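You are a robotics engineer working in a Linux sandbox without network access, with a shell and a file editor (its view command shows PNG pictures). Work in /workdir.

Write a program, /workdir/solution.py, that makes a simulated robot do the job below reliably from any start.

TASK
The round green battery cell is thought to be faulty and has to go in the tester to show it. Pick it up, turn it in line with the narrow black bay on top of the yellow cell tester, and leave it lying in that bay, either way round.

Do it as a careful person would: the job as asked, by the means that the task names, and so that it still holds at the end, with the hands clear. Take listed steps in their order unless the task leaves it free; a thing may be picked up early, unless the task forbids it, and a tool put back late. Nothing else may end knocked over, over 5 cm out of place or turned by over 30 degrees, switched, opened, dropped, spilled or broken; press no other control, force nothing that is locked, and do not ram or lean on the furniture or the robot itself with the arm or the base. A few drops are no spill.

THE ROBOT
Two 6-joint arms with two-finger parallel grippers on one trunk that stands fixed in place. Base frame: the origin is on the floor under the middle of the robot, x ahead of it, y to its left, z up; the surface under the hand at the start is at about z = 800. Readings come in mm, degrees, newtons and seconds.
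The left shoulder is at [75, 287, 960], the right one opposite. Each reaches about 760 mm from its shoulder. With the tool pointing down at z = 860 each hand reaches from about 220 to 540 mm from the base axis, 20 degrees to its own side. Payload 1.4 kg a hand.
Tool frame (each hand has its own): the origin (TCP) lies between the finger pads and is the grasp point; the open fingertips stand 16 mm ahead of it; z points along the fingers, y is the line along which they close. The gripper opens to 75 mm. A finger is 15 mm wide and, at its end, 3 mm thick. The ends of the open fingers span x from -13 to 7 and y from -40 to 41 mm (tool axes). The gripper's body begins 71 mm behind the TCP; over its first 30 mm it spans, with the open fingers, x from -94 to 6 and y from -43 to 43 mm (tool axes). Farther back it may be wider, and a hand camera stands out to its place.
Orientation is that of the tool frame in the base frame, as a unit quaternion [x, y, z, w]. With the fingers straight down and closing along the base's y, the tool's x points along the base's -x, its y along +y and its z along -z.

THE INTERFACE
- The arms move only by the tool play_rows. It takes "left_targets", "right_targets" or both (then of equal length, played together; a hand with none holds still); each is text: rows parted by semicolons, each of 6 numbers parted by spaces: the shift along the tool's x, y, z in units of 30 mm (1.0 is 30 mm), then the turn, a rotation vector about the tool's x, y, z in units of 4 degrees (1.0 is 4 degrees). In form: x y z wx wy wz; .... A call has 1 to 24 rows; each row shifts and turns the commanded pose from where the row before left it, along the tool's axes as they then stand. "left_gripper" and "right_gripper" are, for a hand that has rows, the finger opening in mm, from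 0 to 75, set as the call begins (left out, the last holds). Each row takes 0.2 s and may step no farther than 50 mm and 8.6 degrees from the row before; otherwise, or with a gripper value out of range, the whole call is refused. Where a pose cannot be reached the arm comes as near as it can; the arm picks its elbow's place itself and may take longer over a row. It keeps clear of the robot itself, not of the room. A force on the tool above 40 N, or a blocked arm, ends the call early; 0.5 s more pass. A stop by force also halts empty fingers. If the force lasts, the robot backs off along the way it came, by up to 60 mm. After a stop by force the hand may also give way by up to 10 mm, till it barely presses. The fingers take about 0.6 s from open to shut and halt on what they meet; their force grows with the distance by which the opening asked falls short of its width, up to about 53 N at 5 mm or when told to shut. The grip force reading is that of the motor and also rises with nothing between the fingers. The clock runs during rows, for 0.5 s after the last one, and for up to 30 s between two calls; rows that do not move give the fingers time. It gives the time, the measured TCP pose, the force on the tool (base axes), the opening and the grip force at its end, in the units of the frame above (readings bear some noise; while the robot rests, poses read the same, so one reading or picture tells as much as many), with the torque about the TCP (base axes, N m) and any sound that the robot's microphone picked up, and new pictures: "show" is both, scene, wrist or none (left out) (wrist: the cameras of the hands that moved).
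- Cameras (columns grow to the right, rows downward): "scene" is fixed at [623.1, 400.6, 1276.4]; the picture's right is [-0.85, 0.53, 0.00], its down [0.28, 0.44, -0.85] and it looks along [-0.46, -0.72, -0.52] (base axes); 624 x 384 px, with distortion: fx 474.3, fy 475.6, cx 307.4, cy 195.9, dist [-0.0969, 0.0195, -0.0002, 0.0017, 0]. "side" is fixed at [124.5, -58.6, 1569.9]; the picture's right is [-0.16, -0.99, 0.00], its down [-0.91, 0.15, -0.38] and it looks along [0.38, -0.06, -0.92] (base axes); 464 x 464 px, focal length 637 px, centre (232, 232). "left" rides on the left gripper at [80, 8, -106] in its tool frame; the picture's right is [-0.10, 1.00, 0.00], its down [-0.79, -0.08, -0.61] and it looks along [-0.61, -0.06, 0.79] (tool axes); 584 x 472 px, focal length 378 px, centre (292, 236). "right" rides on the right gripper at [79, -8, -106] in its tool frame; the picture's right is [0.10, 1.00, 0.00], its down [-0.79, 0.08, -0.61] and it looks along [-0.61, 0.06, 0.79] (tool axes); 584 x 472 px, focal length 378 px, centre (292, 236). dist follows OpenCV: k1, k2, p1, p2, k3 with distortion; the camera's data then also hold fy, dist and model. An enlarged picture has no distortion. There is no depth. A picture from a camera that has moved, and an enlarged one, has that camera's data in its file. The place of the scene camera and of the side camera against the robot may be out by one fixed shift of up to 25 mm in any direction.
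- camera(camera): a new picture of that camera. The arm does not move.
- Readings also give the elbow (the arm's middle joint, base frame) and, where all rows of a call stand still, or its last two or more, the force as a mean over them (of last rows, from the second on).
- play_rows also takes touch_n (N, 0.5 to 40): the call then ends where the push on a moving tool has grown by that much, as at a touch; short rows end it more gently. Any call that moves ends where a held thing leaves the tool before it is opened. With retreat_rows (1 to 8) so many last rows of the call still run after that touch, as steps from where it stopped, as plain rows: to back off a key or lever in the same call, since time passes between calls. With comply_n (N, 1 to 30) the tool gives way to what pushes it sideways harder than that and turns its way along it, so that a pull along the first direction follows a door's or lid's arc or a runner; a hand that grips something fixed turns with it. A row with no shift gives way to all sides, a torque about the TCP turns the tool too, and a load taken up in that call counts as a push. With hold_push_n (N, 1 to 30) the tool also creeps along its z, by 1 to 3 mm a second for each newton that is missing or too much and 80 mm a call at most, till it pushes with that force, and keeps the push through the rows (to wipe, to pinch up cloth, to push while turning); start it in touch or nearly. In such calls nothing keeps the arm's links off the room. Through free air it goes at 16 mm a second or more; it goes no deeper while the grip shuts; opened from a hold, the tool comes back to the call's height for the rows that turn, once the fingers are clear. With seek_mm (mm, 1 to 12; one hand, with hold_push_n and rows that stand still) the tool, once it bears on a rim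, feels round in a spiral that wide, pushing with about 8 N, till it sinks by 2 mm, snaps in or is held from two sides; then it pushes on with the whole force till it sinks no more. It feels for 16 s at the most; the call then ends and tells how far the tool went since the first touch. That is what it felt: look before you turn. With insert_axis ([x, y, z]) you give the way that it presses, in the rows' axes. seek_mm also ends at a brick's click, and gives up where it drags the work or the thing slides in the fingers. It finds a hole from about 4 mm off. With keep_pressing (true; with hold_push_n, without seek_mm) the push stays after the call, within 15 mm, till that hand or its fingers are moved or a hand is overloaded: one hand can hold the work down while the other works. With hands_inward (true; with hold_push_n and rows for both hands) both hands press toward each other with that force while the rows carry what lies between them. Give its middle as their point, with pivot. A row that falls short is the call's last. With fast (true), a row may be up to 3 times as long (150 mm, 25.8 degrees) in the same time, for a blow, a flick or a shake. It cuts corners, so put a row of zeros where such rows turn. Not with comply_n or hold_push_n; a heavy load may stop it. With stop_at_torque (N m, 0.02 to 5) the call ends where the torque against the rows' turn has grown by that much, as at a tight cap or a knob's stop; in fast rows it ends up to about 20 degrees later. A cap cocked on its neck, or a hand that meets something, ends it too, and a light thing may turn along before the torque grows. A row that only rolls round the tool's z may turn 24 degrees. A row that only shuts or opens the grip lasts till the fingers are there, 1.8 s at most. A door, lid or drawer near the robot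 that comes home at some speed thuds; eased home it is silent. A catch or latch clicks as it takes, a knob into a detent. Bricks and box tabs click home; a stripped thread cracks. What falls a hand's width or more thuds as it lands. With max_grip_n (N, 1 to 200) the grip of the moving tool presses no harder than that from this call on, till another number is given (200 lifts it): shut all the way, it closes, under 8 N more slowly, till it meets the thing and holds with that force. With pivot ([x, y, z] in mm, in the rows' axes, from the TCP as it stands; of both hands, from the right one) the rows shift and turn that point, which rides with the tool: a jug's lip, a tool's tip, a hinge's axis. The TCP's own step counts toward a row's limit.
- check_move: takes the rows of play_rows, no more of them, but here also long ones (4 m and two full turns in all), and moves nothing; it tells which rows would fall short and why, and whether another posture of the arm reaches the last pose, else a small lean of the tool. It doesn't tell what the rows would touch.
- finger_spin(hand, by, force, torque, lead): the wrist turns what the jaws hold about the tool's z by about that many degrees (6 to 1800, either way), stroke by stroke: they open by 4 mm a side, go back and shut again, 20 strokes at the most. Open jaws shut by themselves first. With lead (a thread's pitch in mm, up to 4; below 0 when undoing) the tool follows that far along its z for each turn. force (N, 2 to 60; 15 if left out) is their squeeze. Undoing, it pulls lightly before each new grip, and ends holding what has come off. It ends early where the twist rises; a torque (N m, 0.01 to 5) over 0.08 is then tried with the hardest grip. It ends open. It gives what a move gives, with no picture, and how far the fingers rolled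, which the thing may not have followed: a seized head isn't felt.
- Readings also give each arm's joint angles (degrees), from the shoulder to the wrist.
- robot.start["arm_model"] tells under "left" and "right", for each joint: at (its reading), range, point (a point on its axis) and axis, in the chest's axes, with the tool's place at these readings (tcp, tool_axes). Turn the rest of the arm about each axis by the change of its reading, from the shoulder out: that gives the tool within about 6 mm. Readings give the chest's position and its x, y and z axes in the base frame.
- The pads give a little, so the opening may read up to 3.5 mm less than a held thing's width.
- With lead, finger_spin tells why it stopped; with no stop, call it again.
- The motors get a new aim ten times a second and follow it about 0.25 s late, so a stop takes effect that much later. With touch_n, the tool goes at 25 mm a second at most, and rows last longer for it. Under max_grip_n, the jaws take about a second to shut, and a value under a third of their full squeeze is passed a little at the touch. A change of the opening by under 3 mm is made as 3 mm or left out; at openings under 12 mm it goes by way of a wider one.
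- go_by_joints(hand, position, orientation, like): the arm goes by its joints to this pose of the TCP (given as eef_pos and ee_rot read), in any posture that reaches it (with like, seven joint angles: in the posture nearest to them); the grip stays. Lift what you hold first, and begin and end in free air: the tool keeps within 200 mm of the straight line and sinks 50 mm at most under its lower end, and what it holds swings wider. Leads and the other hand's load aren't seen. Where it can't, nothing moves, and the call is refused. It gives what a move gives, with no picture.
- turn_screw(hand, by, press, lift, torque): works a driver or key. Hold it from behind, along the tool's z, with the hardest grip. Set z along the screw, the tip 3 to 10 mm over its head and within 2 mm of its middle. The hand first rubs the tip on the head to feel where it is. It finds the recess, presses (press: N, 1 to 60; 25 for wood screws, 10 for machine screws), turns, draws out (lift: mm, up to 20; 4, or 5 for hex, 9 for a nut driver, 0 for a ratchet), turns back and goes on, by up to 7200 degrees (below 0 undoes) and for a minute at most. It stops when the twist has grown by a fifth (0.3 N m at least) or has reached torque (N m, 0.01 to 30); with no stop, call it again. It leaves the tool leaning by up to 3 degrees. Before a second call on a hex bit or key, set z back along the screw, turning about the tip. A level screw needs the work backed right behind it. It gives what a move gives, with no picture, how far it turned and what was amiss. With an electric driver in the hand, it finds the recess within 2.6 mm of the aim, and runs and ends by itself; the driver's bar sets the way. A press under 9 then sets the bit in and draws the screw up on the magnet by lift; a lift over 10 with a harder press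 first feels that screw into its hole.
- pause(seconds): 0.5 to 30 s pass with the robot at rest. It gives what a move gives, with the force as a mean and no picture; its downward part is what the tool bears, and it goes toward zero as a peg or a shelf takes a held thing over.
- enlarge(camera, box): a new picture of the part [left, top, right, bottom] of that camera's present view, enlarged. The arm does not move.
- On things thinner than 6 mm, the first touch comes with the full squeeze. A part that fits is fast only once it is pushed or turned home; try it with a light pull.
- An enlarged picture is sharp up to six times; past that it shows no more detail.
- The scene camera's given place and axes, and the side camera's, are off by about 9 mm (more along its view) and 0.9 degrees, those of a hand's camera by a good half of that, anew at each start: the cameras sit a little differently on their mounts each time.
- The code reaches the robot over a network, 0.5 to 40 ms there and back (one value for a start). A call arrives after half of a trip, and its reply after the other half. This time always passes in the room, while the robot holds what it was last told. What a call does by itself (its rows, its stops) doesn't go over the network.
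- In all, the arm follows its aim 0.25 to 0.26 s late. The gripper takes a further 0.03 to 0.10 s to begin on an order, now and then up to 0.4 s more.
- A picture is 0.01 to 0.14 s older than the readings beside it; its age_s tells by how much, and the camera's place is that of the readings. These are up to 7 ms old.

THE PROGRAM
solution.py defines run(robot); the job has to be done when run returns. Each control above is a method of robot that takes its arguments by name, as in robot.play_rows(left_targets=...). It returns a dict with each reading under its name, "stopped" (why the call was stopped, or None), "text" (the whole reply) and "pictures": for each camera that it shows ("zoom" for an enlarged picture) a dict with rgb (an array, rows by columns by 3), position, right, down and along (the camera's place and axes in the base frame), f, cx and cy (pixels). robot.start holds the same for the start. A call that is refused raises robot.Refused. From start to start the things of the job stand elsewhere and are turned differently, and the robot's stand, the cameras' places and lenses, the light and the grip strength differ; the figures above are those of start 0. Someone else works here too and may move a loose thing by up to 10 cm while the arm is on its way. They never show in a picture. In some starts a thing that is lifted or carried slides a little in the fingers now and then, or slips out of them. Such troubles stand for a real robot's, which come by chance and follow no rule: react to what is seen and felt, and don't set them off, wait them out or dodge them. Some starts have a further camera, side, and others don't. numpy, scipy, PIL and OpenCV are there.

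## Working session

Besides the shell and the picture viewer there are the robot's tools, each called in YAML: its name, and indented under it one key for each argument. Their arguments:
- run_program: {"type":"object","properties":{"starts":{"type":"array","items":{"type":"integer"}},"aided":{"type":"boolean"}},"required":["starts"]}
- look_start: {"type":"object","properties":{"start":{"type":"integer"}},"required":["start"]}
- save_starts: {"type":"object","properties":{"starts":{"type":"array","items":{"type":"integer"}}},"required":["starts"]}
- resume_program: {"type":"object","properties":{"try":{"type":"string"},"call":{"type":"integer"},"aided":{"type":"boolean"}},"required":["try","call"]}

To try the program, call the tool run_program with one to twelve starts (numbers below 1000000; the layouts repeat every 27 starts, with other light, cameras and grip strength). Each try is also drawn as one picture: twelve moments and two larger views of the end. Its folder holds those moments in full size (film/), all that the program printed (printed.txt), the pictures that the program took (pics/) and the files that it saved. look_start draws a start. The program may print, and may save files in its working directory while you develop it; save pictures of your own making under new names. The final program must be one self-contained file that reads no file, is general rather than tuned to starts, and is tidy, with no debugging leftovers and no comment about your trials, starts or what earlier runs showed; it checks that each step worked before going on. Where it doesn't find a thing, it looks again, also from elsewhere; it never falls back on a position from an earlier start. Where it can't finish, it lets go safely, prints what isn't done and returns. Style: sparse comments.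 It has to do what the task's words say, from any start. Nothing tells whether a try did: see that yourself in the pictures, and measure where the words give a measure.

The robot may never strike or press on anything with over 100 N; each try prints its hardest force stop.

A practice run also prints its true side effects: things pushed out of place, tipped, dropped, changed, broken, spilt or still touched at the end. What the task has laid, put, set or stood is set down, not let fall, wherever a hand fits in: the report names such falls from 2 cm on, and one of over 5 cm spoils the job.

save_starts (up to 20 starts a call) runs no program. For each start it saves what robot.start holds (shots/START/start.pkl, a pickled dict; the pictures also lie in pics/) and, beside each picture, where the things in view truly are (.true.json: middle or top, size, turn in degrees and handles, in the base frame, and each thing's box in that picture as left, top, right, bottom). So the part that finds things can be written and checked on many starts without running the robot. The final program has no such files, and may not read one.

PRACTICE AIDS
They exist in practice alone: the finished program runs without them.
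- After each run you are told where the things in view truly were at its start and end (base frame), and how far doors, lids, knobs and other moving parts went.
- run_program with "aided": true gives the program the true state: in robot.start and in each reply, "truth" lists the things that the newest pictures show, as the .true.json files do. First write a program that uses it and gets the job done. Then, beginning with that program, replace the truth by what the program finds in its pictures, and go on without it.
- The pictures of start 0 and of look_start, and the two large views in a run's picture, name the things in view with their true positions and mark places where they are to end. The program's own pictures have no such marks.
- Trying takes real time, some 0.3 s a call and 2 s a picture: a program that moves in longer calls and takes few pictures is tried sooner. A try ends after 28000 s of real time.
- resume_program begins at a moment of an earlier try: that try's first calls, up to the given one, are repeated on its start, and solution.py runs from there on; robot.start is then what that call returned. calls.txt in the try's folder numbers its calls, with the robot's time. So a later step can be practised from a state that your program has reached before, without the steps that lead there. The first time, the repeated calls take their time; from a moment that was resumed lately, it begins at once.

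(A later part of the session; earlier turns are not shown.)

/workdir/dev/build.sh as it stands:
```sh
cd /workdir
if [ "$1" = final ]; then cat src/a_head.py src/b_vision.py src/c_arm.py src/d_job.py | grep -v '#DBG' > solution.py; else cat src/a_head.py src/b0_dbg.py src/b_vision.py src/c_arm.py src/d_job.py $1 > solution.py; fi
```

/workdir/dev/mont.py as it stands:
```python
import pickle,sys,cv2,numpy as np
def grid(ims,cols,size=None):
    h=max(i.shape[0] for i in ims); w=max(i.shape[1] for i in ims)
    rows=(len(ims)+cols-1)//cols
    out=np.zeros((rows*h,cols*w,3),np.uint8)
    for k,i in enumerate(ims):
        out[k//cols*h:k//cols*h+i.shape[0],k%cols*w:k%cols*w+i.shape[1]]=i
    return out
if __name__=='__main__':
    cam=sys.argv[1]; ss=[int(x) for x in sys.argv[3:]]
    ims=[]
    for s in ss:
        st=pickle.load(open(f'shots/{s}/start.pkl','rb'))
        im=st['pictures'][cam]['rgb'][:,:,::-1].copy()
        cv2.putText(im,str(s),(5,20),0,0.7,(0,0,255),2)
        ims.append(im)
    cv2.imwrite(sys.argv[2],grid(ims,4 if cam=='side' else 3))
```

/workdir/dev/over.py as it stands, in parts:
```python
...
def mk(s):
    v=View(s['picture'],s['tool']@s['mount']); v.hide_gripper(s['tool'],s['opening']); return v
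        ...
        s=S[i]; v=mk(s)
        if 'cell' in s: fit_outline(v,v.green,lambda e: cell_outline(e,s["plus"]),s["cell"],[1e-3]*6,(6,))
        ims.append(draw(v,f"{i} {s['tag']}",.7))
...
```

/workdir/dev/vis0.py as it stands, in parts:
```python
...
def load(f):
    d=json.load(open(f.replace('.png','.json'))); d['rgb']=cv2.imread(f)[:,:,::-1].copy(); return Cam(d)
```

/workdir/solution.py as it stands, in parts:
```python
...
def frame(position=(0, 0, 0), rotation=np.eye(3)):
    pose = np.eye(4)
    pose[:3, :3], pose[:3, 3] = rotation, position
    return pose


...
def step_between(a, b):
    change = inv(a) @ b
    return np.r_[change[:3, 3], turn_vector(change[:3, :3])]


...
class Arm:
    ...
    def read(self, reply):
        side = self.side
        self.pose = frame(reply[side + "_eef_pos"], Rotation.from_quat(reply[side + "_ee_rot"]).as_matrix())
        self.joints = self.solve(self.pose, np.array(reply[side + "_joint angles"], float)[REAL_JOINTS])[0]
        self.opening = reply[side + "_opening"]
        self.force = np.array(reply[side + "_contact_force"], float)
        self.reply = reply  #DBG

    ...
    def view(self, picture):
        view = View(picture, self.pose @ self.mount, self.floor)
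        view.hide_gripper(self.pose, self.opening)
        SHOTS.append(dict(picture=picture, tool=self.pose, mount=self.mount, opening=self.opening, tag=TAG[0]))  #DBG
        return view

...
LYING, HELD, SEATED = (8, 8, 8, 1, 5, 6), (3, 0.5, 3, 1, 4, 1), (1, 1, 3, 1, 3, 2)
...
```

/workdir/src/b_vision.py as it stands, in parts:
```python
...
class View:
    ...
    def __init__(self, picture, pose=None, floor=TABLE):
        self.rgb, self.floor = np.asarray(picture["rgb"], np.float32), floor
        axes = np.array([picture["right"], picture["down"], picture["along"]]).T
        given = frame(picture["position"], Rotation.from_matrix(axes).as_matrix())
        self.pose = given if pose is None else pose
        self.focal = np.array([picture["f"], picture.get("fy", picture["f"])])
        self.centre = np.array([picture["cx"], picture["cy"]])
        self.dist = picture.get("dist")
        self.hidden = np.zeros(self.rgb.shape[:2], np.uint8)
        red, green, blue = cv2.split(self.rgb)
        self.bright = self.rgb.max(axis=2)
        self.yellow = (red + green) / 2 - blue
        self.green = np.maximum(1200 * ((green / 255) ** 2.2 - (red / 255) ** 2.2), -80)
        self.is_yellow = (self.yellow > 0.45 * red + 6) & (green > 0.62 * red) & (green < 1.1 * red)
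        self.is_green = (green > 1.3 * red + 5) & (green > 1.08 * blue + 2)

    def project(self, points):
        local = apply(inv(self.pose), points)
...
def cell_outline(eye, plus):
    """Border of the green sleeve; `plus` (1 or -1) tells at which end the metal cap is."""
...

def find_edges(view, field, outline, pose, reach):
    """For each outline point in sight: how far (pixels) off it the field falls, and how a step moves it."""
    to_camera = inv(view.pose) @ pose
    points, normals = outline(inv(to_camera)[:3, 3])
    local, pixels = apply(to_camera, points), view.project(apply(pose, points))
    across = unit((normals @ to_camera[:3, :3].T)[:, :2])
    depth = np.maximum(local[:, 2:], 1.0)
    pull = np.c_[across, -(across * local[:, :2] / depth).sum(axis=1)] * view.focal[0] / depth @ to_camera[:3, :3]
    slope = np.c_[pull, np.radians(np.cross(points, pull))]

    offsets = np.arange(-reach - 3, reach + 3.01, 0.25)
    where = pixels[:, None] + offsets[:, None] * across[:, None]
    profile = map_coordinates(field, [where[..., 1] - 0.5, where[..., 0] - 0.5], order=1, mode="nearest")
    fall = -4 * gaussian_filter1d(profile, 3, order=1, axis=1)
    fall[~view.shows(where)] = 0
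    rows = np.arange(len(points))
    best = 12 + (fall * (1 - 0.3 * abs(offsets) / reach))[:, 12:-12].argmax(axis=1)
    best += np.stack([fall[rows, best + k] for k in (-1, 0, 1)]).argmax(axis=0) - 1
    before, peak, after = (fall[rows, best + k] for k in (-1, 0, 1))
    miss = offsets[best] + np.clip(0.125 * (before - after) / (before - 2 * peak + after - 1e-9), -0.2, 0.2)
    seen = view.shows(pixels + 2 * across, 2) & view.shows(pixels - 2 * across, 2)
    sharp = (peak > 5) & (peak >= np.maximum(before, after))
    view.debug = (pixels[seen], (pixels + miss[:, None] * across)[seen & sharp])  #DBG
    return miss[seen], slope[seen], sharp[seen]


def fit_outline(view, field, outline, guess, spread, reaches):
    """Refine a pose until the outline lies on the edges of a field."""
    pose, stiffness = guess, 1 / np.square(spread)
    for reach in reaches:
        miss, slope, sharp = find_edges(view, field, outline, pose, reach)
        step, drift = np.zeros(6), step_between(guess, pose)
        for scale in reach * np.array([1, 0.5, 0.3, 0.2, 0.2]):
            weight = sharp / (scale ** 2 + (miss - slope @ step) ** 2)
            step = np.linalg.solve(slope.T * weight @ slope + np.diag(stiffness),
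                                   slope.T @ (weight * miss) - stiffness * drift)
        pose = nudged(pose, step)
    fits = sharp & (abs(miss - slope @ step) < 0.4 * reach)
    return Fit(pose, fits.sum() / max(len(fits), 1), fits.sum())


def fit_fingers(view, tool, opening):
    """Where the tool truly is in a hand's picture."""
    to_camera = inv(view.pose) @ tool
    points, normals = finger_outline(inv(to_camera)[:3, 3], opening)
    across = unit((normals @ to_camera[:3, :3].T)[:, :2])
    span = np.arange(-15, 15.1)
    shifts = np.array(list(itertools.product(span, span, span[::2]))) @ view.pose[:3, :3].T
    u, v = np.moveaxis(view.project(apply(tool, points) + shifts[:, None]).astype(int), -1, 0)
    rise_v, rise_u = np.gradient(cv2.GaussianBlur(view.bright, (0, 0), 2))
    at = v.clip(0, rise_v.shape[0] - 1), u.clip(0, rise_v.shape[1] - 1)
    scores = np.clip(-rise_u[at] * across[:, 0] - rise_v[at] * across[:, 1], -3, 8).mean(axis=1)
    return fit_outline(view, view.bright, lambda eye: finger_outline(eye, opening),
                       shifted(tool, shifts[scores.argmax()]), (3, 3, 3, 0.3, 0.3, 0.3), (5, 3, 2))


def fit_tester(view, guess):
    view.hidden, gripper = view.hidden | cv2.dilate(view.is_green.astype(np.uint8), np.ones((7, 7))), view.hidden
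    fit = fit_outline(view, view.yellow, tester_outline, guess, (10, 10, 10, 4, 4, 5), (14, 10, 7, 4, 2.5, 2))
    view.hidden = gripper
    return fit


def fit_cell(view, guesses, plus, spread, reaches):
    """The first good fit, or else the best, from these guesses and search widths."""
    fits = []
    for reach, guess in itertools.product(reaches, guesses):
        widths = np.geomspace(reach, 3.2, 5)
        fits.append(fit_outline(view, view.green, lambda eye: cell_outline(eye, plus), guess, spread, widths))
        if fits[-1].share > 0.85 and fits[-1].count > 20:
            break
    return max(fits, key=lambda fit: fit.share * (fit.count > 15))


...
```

View /workdir/dev/m1.png

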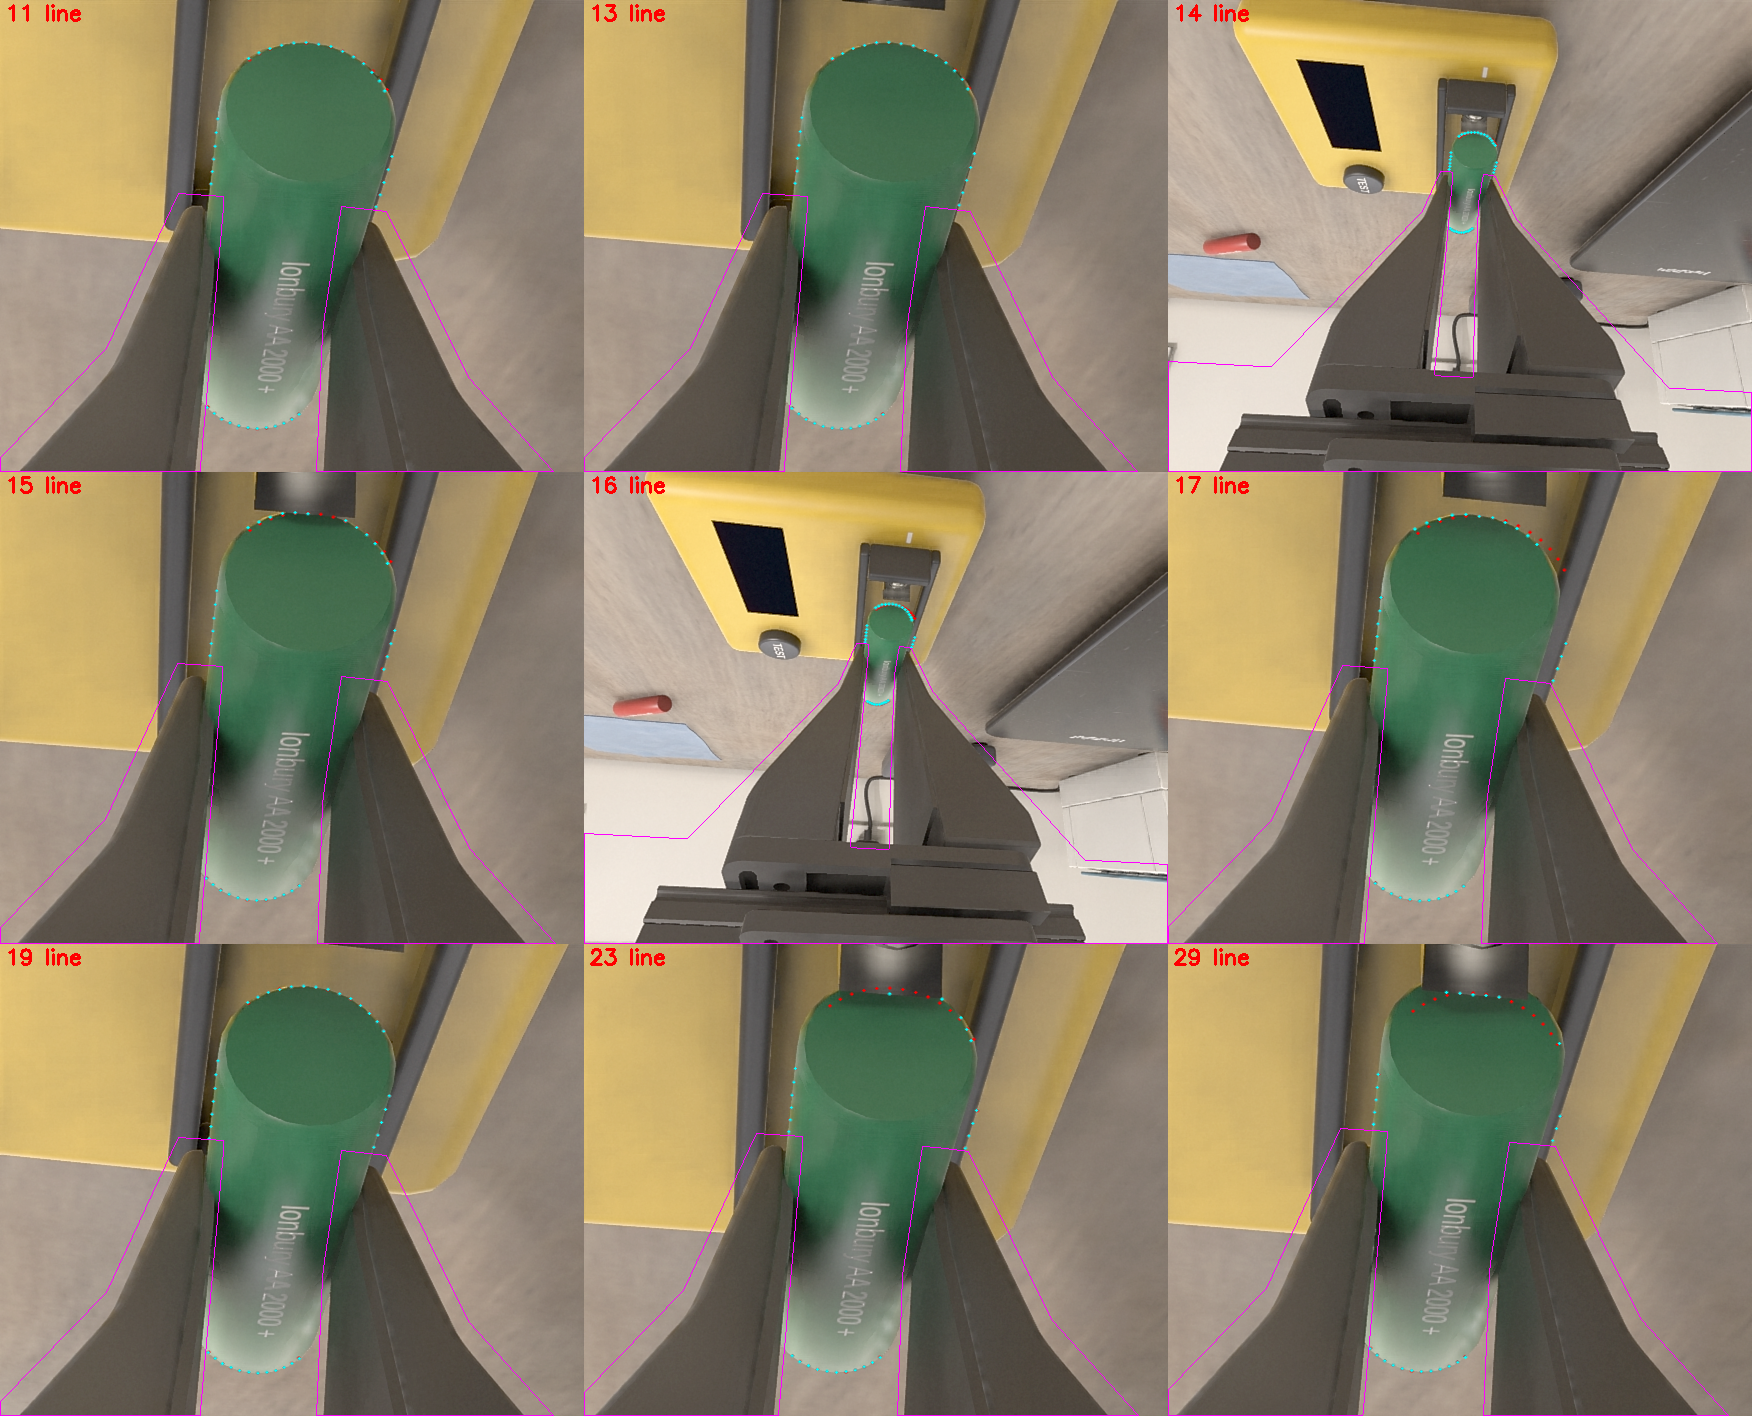

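```bash
cd /workdir && python3 - <<'E'
p='src/b_vision.py'; s=open(p).read()
s=s.replace('''        self.is_green = (green > 1.3 * red + 5) & (green > 1.08 * blue + 2)
''','''        self.is_green = (green > 1.3 * red + 5) & (green > 1.08 * blue + 2)
        self.is_black = (green < 125) & (np.minimum(red, blue) > 0.86 * green - 2)
''')
s=s.replace('''def find_edges(view, field, outline, pose, reach):
    """For each outline point in sight: how far (pixels) off it the field falls, and how a step moves it."""''','''def find_edges(view, field, foreign, outline, pose, reach):
    """For each outline point in sight: how far (pixels) off it the field falls, and how a step moves it.

    Falls that begin on a pixel marked in `foreign` belong to something else.
    """''')
s=s.replace('''    rows = np.arange(len(points))
    best = 12 + (fall * (1 - 0.3 * abs(offsets) / reach))[:, 12:-12].argmax(axis=1)
''','''    inside = where - 2.5 * across[:, None] - 0.5
    own = ~map_coordinates(foreign, [inside[..., 1], inside[..., 0]], order=0, mode="nearest")
    rows = np.arange(len(points))
    best = 12 + (own * fall * (1 - 0.3 * abs(offsets) / reach))[:, 12:-12].argmax(axis=1)
''')
s=s.replace("sharp = (peak > 5) & (peak >= np.maximum(before, after))","sharp = own[rows, best] & (peak > 5) & (peak >= np.maximum(before, after))")
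s=s.replace("def fit_outline(view, field, outline,","def fit_outline(view, field, foreign, outline,")
s=s.replace("find_edges(view, field, outline, pose, reach)\n","find_edges(view, field, foreign, outline, pose, reach)\n")
s=s.replace("fit_outline(view, view.bright, ","fit_outline(view, view.bright, view.is_green, ")
s=s.replace("fit_outline(view, view.yellow, ","fit_outline(view, view.yellow, view.is_green, ")
s=s.replace('''        widths = np.geomspace(reach, 3.2, 5)
        fits.append(fit_outline(view, view.green, lambda eye: cell_outline(eye, plus), guess, spread, widths))
''','''        fits.append(fit_outline(view, view.green, view.is_black, lambda eye: cell_outline(eye, plus),
                                guess, spread, np.geomspace(reach, 3.2, 5)))
''')
open(p,'w').write(s)
E
sh dev/build.sh; sed -i 's/fit_outline(v,v.green,lambda/fit_outline(v,v.green,v.is_black,lambda/' dev/over.py
cat > dev/t_held.py <<'E'
import sys,pickle,numpy as np; sys.path[:0]=['/workdir','/workdir/dev']
from solution import *
from over import mk
def run(name,plus,ref,lo=0,hi=999,veto=True):
    L,S=pickle.load(open(f'/workdir/runs/{name}/log.pkl','rb'))
    held=frame(ref[:3],Rotation.from_euler('xyz',[180,ref[3],180],degrees=True).as_matrix())
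    out=[]
    for i,s in enumerate(S):
        if lo<=i<=hi and s['picture']['f']>400 and 9<s['opening']<15:
            v,z=mk(S[i-1]),mk(s)
            if not veto: v.is_black[:]=False; z.is_black[:]=False
            g=s['tool']@held
            r=fit_cell(v,[g],plus,HELD,(6,14)); f=fit_cell(z,[r.pose],plus,np.minimum(HELD,4),(8,))
            d=step_between(g,f.pose); dr=step_between(g,r.pose)
            k=fit_cell(z,[g],plus,[.1]*6,(4,))
            out.append(d); print(f"  {i} {s['tag']:7} rough {dr[[0,2,4]].round(1)} {r.share:.2f} fine x,z,pitch {d[[0,2,4]].round(2)} {f.share:.2f} {f.count} fixed {k.share:.2f}")
    print(name,'std',np.std(out,axis=0).round(2))
if __name__=='__main__':
  for veto in (True,):
    run('016_start20',1,(2.0,0,13.05,-29.6),veto=veto)
    run('015_start21',-1,(-1.6,0,10.9,-1.1),veto=veto)
    run('014_start16',-1,(-0.8,0,10.7,0.3),veto=veto)
    run('015_start10',1,(1.6,0,12.5,-31),52,59,veto=veto)
    run('015_start10',1,(0.2,0,13.1,-17.3),87,102,veto=veto)
E
python3 dev/t_held.py
```

```text
  11 line    rough [-1.2  0.7  0.8] 1.00 fine x,z,pitch [ 0.12 -0.06  0.1 ] 0.86 32 fixed 0.87
  13 line    rough [ 0.  -0.1  0.3] 1.00 fine x,z,pitch [-0.67  0.43  0.45] 0.97 36 fixed 0.97
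  15 line    rough [-1.4  0.9  1. ] 1.00 fine x,z,pitch [ 0.08 -0.02  0.12] 0.92 35 fixed 0.92
  17 line    rough [-0.  -0.   0.2] 1.00 fine x,z,pitch [ 0.13 -0.07  0.03] 0.97 37 fixed 0.97
  19 line    rough [ 0.2 -0.2  0. ] 1.00 fine x,z,pitch [ 0.03 -0.01  0.02] 1.00 38 fixed 1.00
  21 line    rough [ 0.5 -0.4 -0.1] 1.00 fine x,z,pitch [ 0.04 -0.01  0.02] 1.00 38 fixed 1.00
  23 line    rough [-2.   1.5  1.9] 0.74 fine x,z,pitch [ 0.17 -0.09 -0.05] 0.79 30 fixed 0.79
  25 line    rough [ 0.3 -0.2 -0. ] 1.00 fine x,z,pitch [0.01 0.01 0.  ] 0.95 36 fixed 0.95
  27 line    rough [ 0.1 -0.1  0.1] 1.00 fine x,z,pitch [-0.08  0.06  0.08] 0.97 37 fixed 1.00
  29 line    rough [-1.9  1.7  2.7] 0.74 fine x,z,pitch [ 1.7  -0.36  0.98] 0.67 24 fixed 0.76
  31 line    rough [ 0.2 -0.1  0.1] 1.00 fine x,z,pitch [-0.   -0.   -0.01] 0.92 35 fixed 0.92
  33 line    rough [ 0. -0. -0.] 1.00 fine x,z,pitch [-0.07  0.06  0.07] 1.00 37 fixed 1.00
  35 line    rough [ 0.4 -0.2  0. ] 1.00 fine x,z,pitch [-0.04  0.04  0.06] 1.00 37 fixed 1.00
  37 line    rough [ 0.8 -0.6 -0.3] 0.86 fine x,z,pitch [ 0.08 -0.04 -0.01] 1.00 38 fixed 1.00
016_start20 std [0.48 0.02 0.16 0.   0.26 0.06]
  13 pick    rough [-1.4  2.6  2.4] 1.00 fine x,z,pitch [-0.4   0.94  1.4 ] 1.00 37 fixed 0.84
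  15 line    rough [0.  0.  0.1] 0.97 fine x,z,pitch [-0.1   0.06 -0.06] 0.95 36 fixed 0.89
  17 line    rough [ 0.6 -0.7 -0.2] 0.94 fine x,z,pitch [ 0.34 -0.53 -0.37] 0.89 34 fixed 0.92
  19 line    rough [ 0.3 -0.1  0.2] 0.97 fine x,z,pitch [ 0.09 -0.13  0.07] 0.87 33 fixed 0.89
  21 line    rough [0.1 0.  0.3] 1.00 fine x,z,pitch [-0.05 -0.02 -0.08] 0.89 34 fixed 0.87
  23 line    rough [ 0.5 -0.4  0.1] 0.97 fine x,z,pitch [ 0.45 -0.33  0.6 ] 0.86 32 fixed 0.87
  25 insert  rough [ 0.7 -0.5  0.2] 0.94 fine x,z,pitch [ 0.46 -0.34  0.62] 0.86 31 fixed 0.92
015_start21 std [0.3  0.02 0.45 0.   0.56 0.04]
  11 gripped rough [ 0.4 -0.2  0.6] 0.86 fine x,z,pitch [ 0.27 -0.04  0.85] 1.00 38 fixed 0.95
  13 lifted  rough [-0.8  1.1  0.7] 0.92 fine x,z,pitch [-0.46  0.56  0.38] 0.92 36 fixed 0.95
  15 over    rough [ 0.3 -0.5 -0.2] 0.92 fine x,z,pitch [-0.12  0.09  0.06] 0.95 37 fixed 0.95
  17 over    rough [-0.   0.1  0.3] 0.97 fine x,z,pitch [-0.04 -0.    0.02] 0.95 37 fixed 0.92
  19 over    rough [ 0.2 -0.2  0.1] 0.97 fine x,z,pitch [ 0.   -0.06 -0.02] 1.00 39 fixed 0.95
  21 over    rough [ 0.4 -0.4 -0. ] 0.97 fine x,z,pitch [ 0.08 -0.12 -0.01] 0.90 35 fixed 0.90
  23 in      rough [ 0.5 -0.4  0.2] 1.00 fine x,z,pitch [ 0.39 -0.23  0.65] 0.92 35 fixed 0.85
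  25 in      rough [ 0.5 -0.4  0.4] 0.97 fine x,z,pitch [ 0.4  -0.25  0.7 ] 1.00 38 fixed 0.90
  27 in      rough [ 0.5 -0.4  0.4] 0.97 fine x,z,pitch [ 0.4  -0.25  0.68] 0.95 36 fixed 0.90
  29 in      rough [ 0.5 -0.3  0.4] 0.95 fine x,z,pitch [ 0.4  -0.23  0.71] 0.97 37 fixed 0.95
  31 in      rough [ 0.5 -0.3  0.5] 0.86 fine x,z,pitch [ 0.42 -0.27  0.69] 0.92 35 fixed 0.90
  33 in      rough [ 0.5 -0.4  0.4] 0.89 fine x,z,pitch [ 0.37 -0.22  0.77] 0.95 36 fixed 0.92
014_start16 std [0.27 0.02 0.22 0.   0.33 0.07]
  53 pick    rough [-1.3  0.6  0.4] 0.97 fine x,z,pitch [-0.63  0.32  0.3 ] 0.97 35 fixed 0.97
  55 line    rough [ 0.6 -0.3 -0.1] 1.00 fine x,z,pitch [ 0.19 -0.11  0.03] 1.00 36 fixed 1.00
  57 line    rough [ 0.2 -0.1 -0. ] 0.97 fine x,z,pitch [-0.11  0.07  0.15] 1.00 36 fixed 1.00
  59 insert  rough [0.3 0.  0.3] 0.67 fine x,z,pitch [-0.08  0.03  0.06] 0.63 22 fixed 0.64
015_start10 std [0.3  0.03 0.15 0.   0.1  0.02]
  88 pick    rough [ 1.5 -0.   0.1] 0.83 fine x,z,pitch [ 1.42 -0.15 -0.07] 0.81 30 fixed 0.36
  90 line    rough [ 2.2 -0.8 -0.8] 1.00 fine x,z,pitch [ 1.54 -0.26 -0.21] 1.00 37 fixed 0.36
  92 line    rough [ 1.6 -0.3 -0.3] 1.00 fine x,z,pitch [ 1.48 -0.21 -0.16] 1.00 37 fixed 0.36
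  94 line    rough [ 1.4 -0.1 -0.1] 0.97 fine x,z,pitch [1.27 0.02 0.09] 0.89 33 fixed 0.36
  96 line    rough [1.1 0.3 0.2] 1.00 fine x,z,pitch [1.16 0.1  0.11] 1.00 38 fixed 0.36
  98 line    rough [1.1 0.3 0.2] 1.00 fine x,z,pitch [1.21 0.06 0.08] 1.00 38 fixed 0.38
  100 line    rough [1.1 0.2 0.2] 0.97 fine x,z,pitch [1.16 0.1  0.13] 1.00 38 fixed 0.36
  102 insert  rough [ 1.4 -0.1 -0.2] 0.66 fine x,z,pitch [ 1.46 -0.16 -0.14] 0.68 26 fixed 0.33
015_start10 std [0.14 0.03 0.14 0.   0.13 0.01]
```

```bash
cd /workdir && wc -l src/*.py && cat src/a_head.py src/b0_dbg.py && cat dev/build.sh
```

```text
  123 src/a_head.py
    9 src/b0_dbg.py
  308 src/b_vision.py
  208 src/c_arm.py
  446 src/d_job.py
 1094 total
"""Pick up the green cell and lay it in the bay of the yellow tester.

Lengths are in mm, angles in degrees, poses are 4x4 matrices. The arms' readings are
too coarse for the bay, so the last millimetres are steered by the hand's camera.
"""
import collections
import itertools

import cv2
import numpy as np
from numpy.linalg import inv, norm
from scipy.ndimage import gaussian_filter1d, map_coordinates
from scipy.spatial.transform import Rotation

TABLE = 800.0
HANDS = ("left", "right")

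# Tester frame: origin in the middle of the yellow top, x along the bay.
# Parts are (low corner, high corner, edge radius).
TESTER_HEIGHT = 22.0
BODY = ((-45, -47.5, -22), (45, 47.5, 0), 6.3)
BLACK_PARTS = [
    ((-35.87, -29.8, 0.14), (7.79, -10.17, 0.15), 0.0),  # display
    ((-34.05, 12.09, 0), (30.04, 15.07, 4.94), 1.45),  # rails
    ((-34.05, 33.13, 0), (30.04, 36.11, 4.94), 1.45),
    ((-34.05, 15.0, 0), (-30.9, 33.2, 12), 1.45),  # end walls
    ((27.0, 15.0, 0), (30.04, 33.2, 12), 1.45),
]
FITTINGS = [
    ((-32, 19, 0), (-22, 29, 14.4), 0.0),  # spring contact
    ((24.5, 19, 0), (27, 29, 12), 0.0),  # fixed contact
    ((19, -28, 0), (35, -12, 5), 0.0),  # button
]
BAY = np.array([0.0, 24.1, 0.0])

# Cell frame: origin in the middle, x along the axis.
CELL_RADIUS = 7.1
CELL_HALF = 25.0
NUB = 1.3
CAP_RADIUS = 6.3
CELL_BOX = np.array(list(itertools.product((-CELL_HALF, CELL_HALF), *[(-CELL_RADIUS, CELL_RADIUS)] * 2)))

# Outline of a finger in the tool frame; y counts outward from its inner face.
FINGER = np.array([[6.7, 17.0, -34.7], [6.5, 7.6, -11.95], [6.5, 2.96, 14.6],
                   [6.4, 0.07, 14.96], [-5.96, 0.03, 14.83], [-30.5, 0.7, -14.35]])
FINGER_ROOT = np.array([[7, 33, -71], [7, 3, -71], [-78, 3, -71]])
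TIP_CORNER = np.array([6.4, 0.0, 15.0])  # lowest when the tool leans
DOWN = np.diag([-1.0, 1.0, -1.0])

WIDE, STRADDLE, LOOSE = 75.0, 27.0, 22.0  # finger openings
BITE = 3.5  # how far the fingertips reach below the cell's axis
CARRY, HOVER, ENTRY = 29.0, 24.0, 20.5  # heights of the cell's axis over the tester


class Trouble(Exception):
    """A step did not work."""


# Geometry

def frame(position=(0, 0, 0), rotation=np.eye(3)):
    pose = np.eye(4)
    pose[:3, :3], pose[:3, 3] = rotation, position
    return pose


def turn(x=0.0, y=0.0, z=0.0):
    return Rotation.from_rotvec([x, y, z], degrees=True).as_matrix()


def turn_vector(rotation):
    return Rotation.from_matrix(rotation).as_rotvec(degrees=True)


def apply(pose, points):
    return np.asarray(points, float) @ pose[:3, :3].T + pose[:3, 3]


def unit(vectors):
    return vectors / (norm(vectors, axis=-1, keepdims=True) + 1e-12)


def nudged(pose, step):
    return pose @ frame(step[:3], turn(*step[3:]))


def step_between(a, b):
    change = inv(a) @ b
    return np.r_[change[:3, 3], turn_vector(change[:3, :3])]


def shifted(pose, shift):
    return frame(pose[:3, 3] + shift, pose[:3, :3])


def raised(pose, height):
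    return shifted(pose, (0, 0, height))


def backed(tool, distance):
    return nudged(tool, (0, 0, -distance, 0, 0, 0))


def level(pose, twist=0):
    return frame(pose[:3, 3], turn(z=bearing(pose[:3, 0]) + twist))


def at_height(pose, height):
    return raised(pose, height - pose[2, 3])


def wrap(angle):
    return (angle + 180) % 360 - 180


def bearing(vector):
    return np.degrees(np.arctan2(vector[1], vector[0]))


def apart(a, b):
    return norm(a[:2, 3] - b[:2, 3])


import pickle  #DBG
np.set_printoptions(suppress=True, linewidth=200)  #DBG
LOG, SHOTS, TAG, LINES = [], [], [""], []  #DBG
def dbg(*a, level=1):  #DBG
    LINES.append(" ".join(str(x) for x in a))  #DBG
def dump():  #DBG
    open("dbg.txt", "w").write("\n".join(LINES) + "\n")  #DBG
    pickle.dump((LOG, SHOTS), open("log.pkl", "wb"))  #DBG
def ps(T): return f"{T[:3, 3].round(2)} {Rotation.from_matrix(T[:3, :3]).as_euler('xyz', degrees=True).round(1)}"  #DBG
cd /workdir
if [ "$1" = final ]; then cat src/a_head.py src/b_vision.py src/c_arm.py src/d_job.py | grep -v '#DBG' > solution.py; else cat src/a_head.py src/b0_dbg.py src/b_vision.py src/c_arm.py src/d_job.py $1 > solution.py; fi
```

```bash
cd /workdir && cat src/b_vision.py
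```

```text
# Vision

Fit = collections.namedtuple("Fit", "pose share count")  # share and count of the outline's points that fit


class View:
    """A picture and its camera; `hidden` marks the pixels that the gripper covers."""

    def __init__(self, picture, pose=None, floor=TABLE):
        self.rgb, self.floor = np.asarray(picture["rgb"], np.float32), floor
        axes = np.array([picture["right"], picture["down"], picture["along"]]).T
        given = frame(picture["position"], Rotation.from_matrix(axes).as_matrix())
        self.pose = given if pose is None else pose
        self.focal = np.array([picture["f"], picture.get("fy", picture["f"])])
        self.centre = np.array([picture["cx"], picture["cy"]])
        self.dist = picture.get("dist")
        self.hidden = np.zeros(self.rgb.shape[:2], np.uint8)
        red, green, blue = cv2.split(self.rgb)
        self.bright = self.rgb.max(axis=2)
        self.yellow = (red + green) / 2 - blue
        self.green = np.maximum(1200 * ((green / 255) ** 2.2 - (red / 255) ** 2.2), -80)
        self.is_yellow = (self.yellow > 0.45 * red + 6) & (green > 0.62 * red) & (green < 1.1 * red)
        self.is_green = (green > 1.3 * red + 5) & (green > 1.08 * blue + 2)
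        self.is_black = (green < 125) & (np.minimum(red, blue) > 0.86 * green - 2)

    def project(self, points):
        local = apply(inv(self.pose), points)
        xy = local[..., :2] / np.maximum(local[..., 2:], 1.0)
        if self.dist is not None:
            r2 = np.minimum((xy ** 2).sum(axis=-1, keepdims=True), 1.5)
            xy = xy * (1 + self.dist[0] * r2 + self.dist[1] * r2 ** 2)
        return xy * self.focal + self.centre

    def shows(self, pixels, border=0):
        size = np.array(self.hidden.shape[::-1])
        inside = ((pixels >= border) & (pixels < size - border)).all(axis=-1)
        index = np.clip(pixels, 0, size - 1).astype(int)
        return inside & (self.hidden[index[..., 1], index[..., 0]] == 0)

    def hide(self, points):
        hull = cv2.convexHull(np.clip(self.project(points), -2e4, 2e4).astype(np.int32))
        cv2.fillConvexPoly(self.hidden, hull, 1)

    def hide_gripper(self, tool, opening):
        rim = np.array(list(itertools.product((-1, 1), repeat=3))) * (1.0, 0.7, 1.0)
        for side in (-1, 1):
            for part in (FINGER[1:], np.vstack([FINGER[[0, 1, 4, 5]], FINGER_ROOT])):
                corners = (part + (0, opening / 2, 0)) * (1, side, 1)
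                self.hide(apply(tool, (corners[:, None] + rim).reshape(-1, 3)))
        self.hide(apply(tool, list(itertools.product((-94, 8), (-70, 70), (-66, -95)))))

    def from_above(self, mask, corner, size, height, cell):
        """The mask as a map of the level plane at that height, and where the map is seen."""
        x, y = (corner[i] + cell * np.arange(int(size[i] / cell)) for i in (0, 1))
        pixels = self.project(np.stack(np.broadcast_arrays(x[None], y[:, None], height), axis=-1))
        seen = self.shows(pixels)
        where = np.clip(pixels - 0.5, -9, 9999).astype(np.float32)
        return cv2.remap(mask.astype(np.float32), where, None, cv2.INTER_LINEAR) * seen, seen


def blobs(view, mask, height):
    """Points on the level plane at that height, for each patch of the mask."""
    corner, cell = np.array([60.0, -650.0]), 2.0
    plan = view.from_above(mask, corner, (840, 1300), height, cell)[0] > 0.4
    plan = cv2.morphologyEx(plan.astype(np.uint8), cv2.MORPH_CLOSE, np.ones((3, 3), np.uint8))
    count, labels, stats, _ = cv2.connectedComponentsWithStats(plan)
    return [np.argwhere(labels == k)[:, ::-1] * cell + corner
            for k in range(1, count) if stats[k, cv2.CC_STAT_AREA] >= 40]


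def spot_cells(view, support=0.0):
    """Rough (score, pose) of each green patch that is shaped like a cell lying that far over the table."""
    found, height = [], view.floor + support + CELL_RADIUS
    for points in blobs(view, view.is_green, height):
        middle = points.mean(axis=0)
        sight = np.r_[middle, height] - view.pose[:3, 3]
        smear = sight[:2] / sight[2] * CELL_RADIUS / 2
        spread, axes = np.linalg.eigh(np.cov(points.T) - np.outer(smear, smear))
        width, length = np.sqrt(12 * np.maximum(spread, 1))
        filled = 4 * len(points) / (12 * np.sqrt(np.linalg.det(np.cov(points.T))) + 1)
        misfit = np.array([np.log(length / 49) / 0.25, np.log(width / 14) / 0.4, max(0, 0.95 - filled) / 0.15])
        score = np.exp(-misfit @ misfit / 2)
        if score > 0.05:
            found.append((score, frame((*middle, height), turn(z=bearing(axes[:, 1])))))
    return found


def tester_pattern(yaw, cell):
    """The tester from above: positive where it is yellow, negative where it is not."""
    steps = np.arange(-76, 76.1, cell)
    x, y = np.moveaxis(np.stack(np.meshgrid(steps, steps), axis=-1) @ turn(z=yaw)[:2, :2], -1, 0)
    pattern = np.where((abs(x) < 53) & (abs(y) < 55.5), -0.7, 0.0)
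    for (low, high, _), weight in [(BODY, 1.0)] + [(part, -2.5) for part in BLACK_PARTS + FITTINGS]:
        pattern[(x > low[0]) & (x < high[0]) & (y > low[1]) & (y < high[1])] = weight
    return (pattern / abs(pattern).sum()).astype(np.float32)


def spot_testers(view, heights=(0,)):
    """Rough (score, pose) of each yellow patch that is patterned like the tester."""
    cell, found = 2.0, []
    patterns = {yaw: tester_pattern(yaw, cell) for yaw in range(-180, 180, 6)}
    top = view.floor + TESTER_HEIGHT
    for points in blobs(view, view.is_yellow, top):
        if len(points) * cell ** 2 < 1500:
            continue
        matches = []
        for height in top + np.array(heights, float):
            eye = view.pose[:3, 3]
            middle = eye[:2] + (points.mean(axis=0) - eye[:2]) * (eye[2] - height) / (eye[2] - top)
            plan, seen = view.from_above(view.is_yellow, middle - 116, (234, 234), height, cell)
            for yaw, pattern in patterns.items():
                scores = cv2.matchTemplate((2 * plan - seen).astype(np.float32), pattern, cv2.TM_CCORR)
                _, score, _, at = cv2.minMaxLoc(scores)
                matches.append((score, frame((*(middle - 40 + cell * np.array(at)), height), turn(z=yaw))))
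        found.append(max(matches, key=lambda match: match[0]))
    return [match for match in found if match[0] > 0.25]


def strongest(sightings):
    """The sighting that most others agree with, moved to their middle; None if there is none."""
    if not sightings:
        return None
    groups = [[(score, other) for score, other in sightings if apart(pose, other) < 60] for _, pose in sightings]
    group = max(groups, key=lambda members: sum(score for score, _ in members))
    middle = np.average([pose[:3, 3] for _, pose in group], axis=0, weights=[score ** 3 for score, _ in group])
    return frame(middle, max(group, key=lambda member: member[0])[1][:3, :3])


def clutter(views, spot, size):
    """How far the table round a spot departs from one colour, in the view where it is plainest."""
    steps, rates = np.linspace(-size, size, 25), [1.0]
    for view in views:
        pixels = view.project(list(itertools.product(spot[0, 3] + steps, spot[1, 3] + steps, [view.floor])))
        if view.shows(pixels).all():
            colours = view.rgb[pixels[:, 1].astype(int), pixels[:, 0].astype(int)]
            usual = np.median(colours, axis=0)
            rates.append(np.percentile(norm(colours - usual, axis=1), 99) / (norm(usual) + 1))
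    return min(rates)


def sight_normals(points, tangents, outward, eye):
    normals = unit(np.cross(tangents, points - eye))
    return normals * np.sign((normals * outward).sum(axis=-1, keepdims=True))


def grazing_normals(offset, radius):
    """Both normals of a circle at which lines from a point at this offset touch it."""
    ratio = min(radius / norm(offset), 0.999)
    x, y = unit(offset)
    return [ratio * np.array([x, y]) + side * np.sqrt(1 - ratio ** 2) * np.array([-y, x]) for side in (-1, 1)]


def box_outline(part, eye):
    low, high, radius = np.add(part[0], part[2]), np.subtract(part[1], part[2]), part[2]
    points, normals = [np.zeros((0, 3))], [np.zeros((0, 3))]
    for axis, *signs in itertools.product(range(3), (-1, 1), (-1, 1)):
        across = [i for i in range(3) if i != axis]
        if high[axis] - low[axis] < 4 or (radius > 0 and axis < 2 and signs[1] < 0):
            continue
        corner = np.where(np.array(signs) > 0, high[across], low[across])
        for normal in grazing_normals(eye[across] - corner, radius):
            if (normal * signs).min() >= 0:
                line = np.zeros((2, int((high[axis] - low[axis]) / 1.5), 3))
                line[0, :, axis] = low[axis] + np.linspace(0.06, 0.94, line.shape[1]) * (high - low)[axis]
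                line[0][:, across], line[1][:, across] = corner + radius * normal, normal
                points.append(line[0])
                normals.append(line[1])
    return np.vstack(points), np.vstack(normals)


def in_line_with(part, points, eye, margin):
    rays = points - eye + 1e-9
    near, far = (np.subtract(part[0], margin) - eye) / rays, (np.add(part[1], margin) - eye) / rays
    return np.minimum(near, far).max(axis=1) < np.maximum(near, far).min(axis=1)


def tester_outline(eye):
    points, normals = [], []
    for part in [BODY] + BLACK_PARTS:
        edge, outward = box_outline(part, eye)
        free = np.ones(len(edge), bool)
        for other in BLACK_PARTS + FITTINGS:
            if other is not part:
                free &= ~in_line_with(other, edge, eye, 0.8)
        points.append(edge[free])
        normals.append(outward[free] * (1 if part is BODY else -1))
    return np.vstack(points), np.vstack(normals)


def cell_outline(eye, plus):
    """Border of the green sleeve; `plus` (1 or -1) tells at which end the metal cap is."""
    ends = {end: end * (CELL_HALF - (NUB if end == plus else 0)) for end in (-1, 1)}
    along = np.linspace(ends[-1] + 2, ends[1] - 2, 24)
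    points, normals = [], []
    for normal in grazing_normals(eye[1:], CELL_RADIUS):
        points.append(np.c_[along, np.tile(CELL_RADIUS * normal, (len(along), 1))])
        normals.append(np.tile(np.r_[0, normal], (len(along), 1)))
    for end, x in ends.items():
        facing = (eye[0] - x) * end > 0
        behind = facing and end != plus
        angles = np.radians(bearing(eye[1:]) + 180 * behind + np.linspace(-55, 55, 14))
        radial = np.c_[0 * angles, np.cos(angles), np.sin(angles)]
        rim = (x, 0, 0) + radial * (CAP_RADIUS if facing and end == plus else CELL_RADIUS - 0.3)
        points.append(rim)
        normals.append(sight_normals(rim, np.cross((1, 0, 0), radial), (end, 0, 0), eye))
    return np.vstack(points), np.vstack(normals)


def finger_outline(eye, opening):
    points, normals = [], []
    for side in (-1, 1):
        corners = (FINGER + (0, opening / 2, 0)) * (1, side, 1)
        for a, b, count, inward in ((0, 1, 10, (0, -side, 0)), (1, 2, 10, (0, -side, 0)), (2, 3, 2, (0, 0, -1)),
                                    (3, 4, 5, (0, side, 0)), (4, 5, 14, (0, side, 0))):
            line = corners[a] + np.linspace(0, 1, count + 4)[2:-2, None] * (corners[b] - corners[a])
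            points.append(line)
            normals.append(sight_normals(line, corners[b] - corners[a], inward, eye))
    return np.vstack(points), np.vstack(normals)


def find_edges(view, field, foreign, outline, pose, reach):
    """For each outline point in sight: how far (pixels) off it the field falls, and how a step moves it.

    Falls that begin on a pixel marked in `foreign` belong to something else.
    """
    to_camera = inv(view.pose) @ pose
    points, normals = outline(inv(to_camera)[:3, 3])
    local, pixels = apply(to_camera, points), view.project(apply(pose, points))
    across = unit((normals @ to_camera[:3, :3].T)[:, :2])
    depth = np.maximum(local[:, 2:], 1.0)
    pull = np.c_[across, -(across * local[:, :2] / depth).sum(axis=1)] * view.focal[0] / depth @ to_camera[:3, :3]
    slope = np.c_[pull, np.radians(np.cross(points, pull))]

    offsets = np.arange(-reach - 3, reach + 3.01, 0.25)
    where = pixels[:, None] + offsets[:, None] * across[:, None]
    profile = map_coordinates(field, [where[..., 1] - 0.5, where[..., 0] - 0.5], order=1, mode="nearest")
    fall = -4 * gaussian_filter1d(profile, 3, order=1, axis=1)
    fall[~view.shows(where)] = 0
    inside = where - 2.5 * across[:, None] - 0.5
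    own = ~map_coordinates(foreign, [inside[..., 1], inside[..., 0]], order=0, mode="nearest")
    rows = np.arange(len(points))
    best = 12 + (own * fall * (1 - 0.3 * abs(offsets) / reach))[:, 12:-12].argmax(axis=1)
    best += np.stack([fall[rows, best + k] for k in (-1, 0, 1)]).argmax(axis=0) - 1
    before, peak, after = (fall[rows, best + k] for k in (-1, 0, 1))
    miss = offsets[best] + np.clip(0.125 * (before - after) / (before - 2 * peak + after - 1e-9), -0.2, 0.2)
    seen = view.shows(pixels + 2 * across, 2) & view.shows(pixels - 2 * across, 2)
    sharp = own[rows, best] & (peak > 5) & (peak >= np.maximum(before, after))
    view.debug = (pixels[seen], (pixels + miss[:, None] * across)[seen & sharp])  #DBG
    return miss[seen], slope[seen], sharp[seen]


def fit_outline(view, field, foreign, outline, guess, spread, reaches):
    """Refine a pose until the outline lies on the edges of a field."""
    pose, stiffness = guess, 1 / np.square(spread)
    for reach in reaches:
        miss, slope, sharp = find_edges(view, field, foreign, outline, pose, reach)
        step, drift = np.zeros(6), step_between(guess, pose)
        for scale in reach * np.array([1, 0.5, 0.3, 0.2, 0.2]):
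            weight = sharp / (scale ** 2 + (miss - slope @ step) ** 2)
            step = np.linalg.solve(slope.T * weight @ slope + np.diag(stiffness),
                                   slope.T @ (weight * miss) - stiffness * drift)
        pose = nudged(pose, step)
    fits = sharp & (abs(miss - slope @ step) < 0.4 * reach)
    return Fit(pose, fits.sum() / max(len(fits), 1), fits.sum())


def fit_fingers(view, tool, opening):
    """Where the tool truly is in a hand's picture."""
    to_camera = inv(view.pose) @ tool
    points, normals = finger_outline(inv(to_camera)[:3, 3], opening)
    across = unit((normals @ to_camera[:3, :3].T)[:, :2])
    span = np.arange(-15, 15.1)
    shifts = np.array(list(itertools.product(span, span, span[::2]))) @ view.pose[:3, :3].T
    u, v = np.moveaxis(view.project(apply(tool, points) + shifts[:, None]).astype(int), -1, 0)
    rise_v, rise_u = np.gradient(cv2.GaussianBlur(view.bright, (0, 0), 2))
    at = v.clip(0, rise_v.shape[0] - 1), u.clip(0, rise_v.shape[1] - 1)
    scores = np.clip(-rise_u[at] * across[:, 0] - rise_v[at] * across[:, 1], -3, 8).mean(axis=1)
    return fit_outline(view, view.bright, view.is_green, lambda eye: finger_outline(eye, opening),
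                       shifted(tool, shifts[scores.argmax()]), (3, 3, 3, 0.3, 0.3, 0.3), (5, 3, 2))


def fit_tester(view, guess):
    view.hidden, gripper = view.hidden | cv2.dilate(view.is_green.astype(np.uint8), np.ones((7, 7))), view.hidden
    fit = fit_outline(view, view.yellow, view.is_green, tester_outline, guess, (10, 10, 10, 4, 4, 5), (14, 10, 7, 4, 2.5, 2))
    view.hidden = gripper
    return fit


def fit_cell(view, guesses, plus, spread, reaches):
    """The first good fit, or else the best, from these guesses and search widths."""
    fits = []
    for reach, guess in itertools.product(reaches, guesses):
        fits.append(fit_outline(view, view.green, view.is_black, lambda eye: cell_outline(eye, plus),
                                guess, spread, np.geomspace(reach, 3.2, 5)))
        if fits[-1].share > 0.85 and fits[-1].count > 20:
            break
    return max(fits, key=lambda fit: fit.share * (fit.count > 15))


def cap_likeness(view, fit, plus):
    """How well the outline and the colour of the nearer end bear out a cap at that end."""
    end = np.sign(apply(inv(fit.pose), view.pose[:3, 3])[0])
    ring = [turn(x=angle) @ (end * (CELL_HALF - NUB * (end == plus)), 4, 0) for angle in range(0, 360, 15)]
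    pixels = view.project(apply(fit.pose, ring))
    u, v = pixels[view.shows(pixels)].astype(int).T
    return fit.share - 0.4 * (view.is_green[v, u] == (end == plus)).sum() / len(ring)
```

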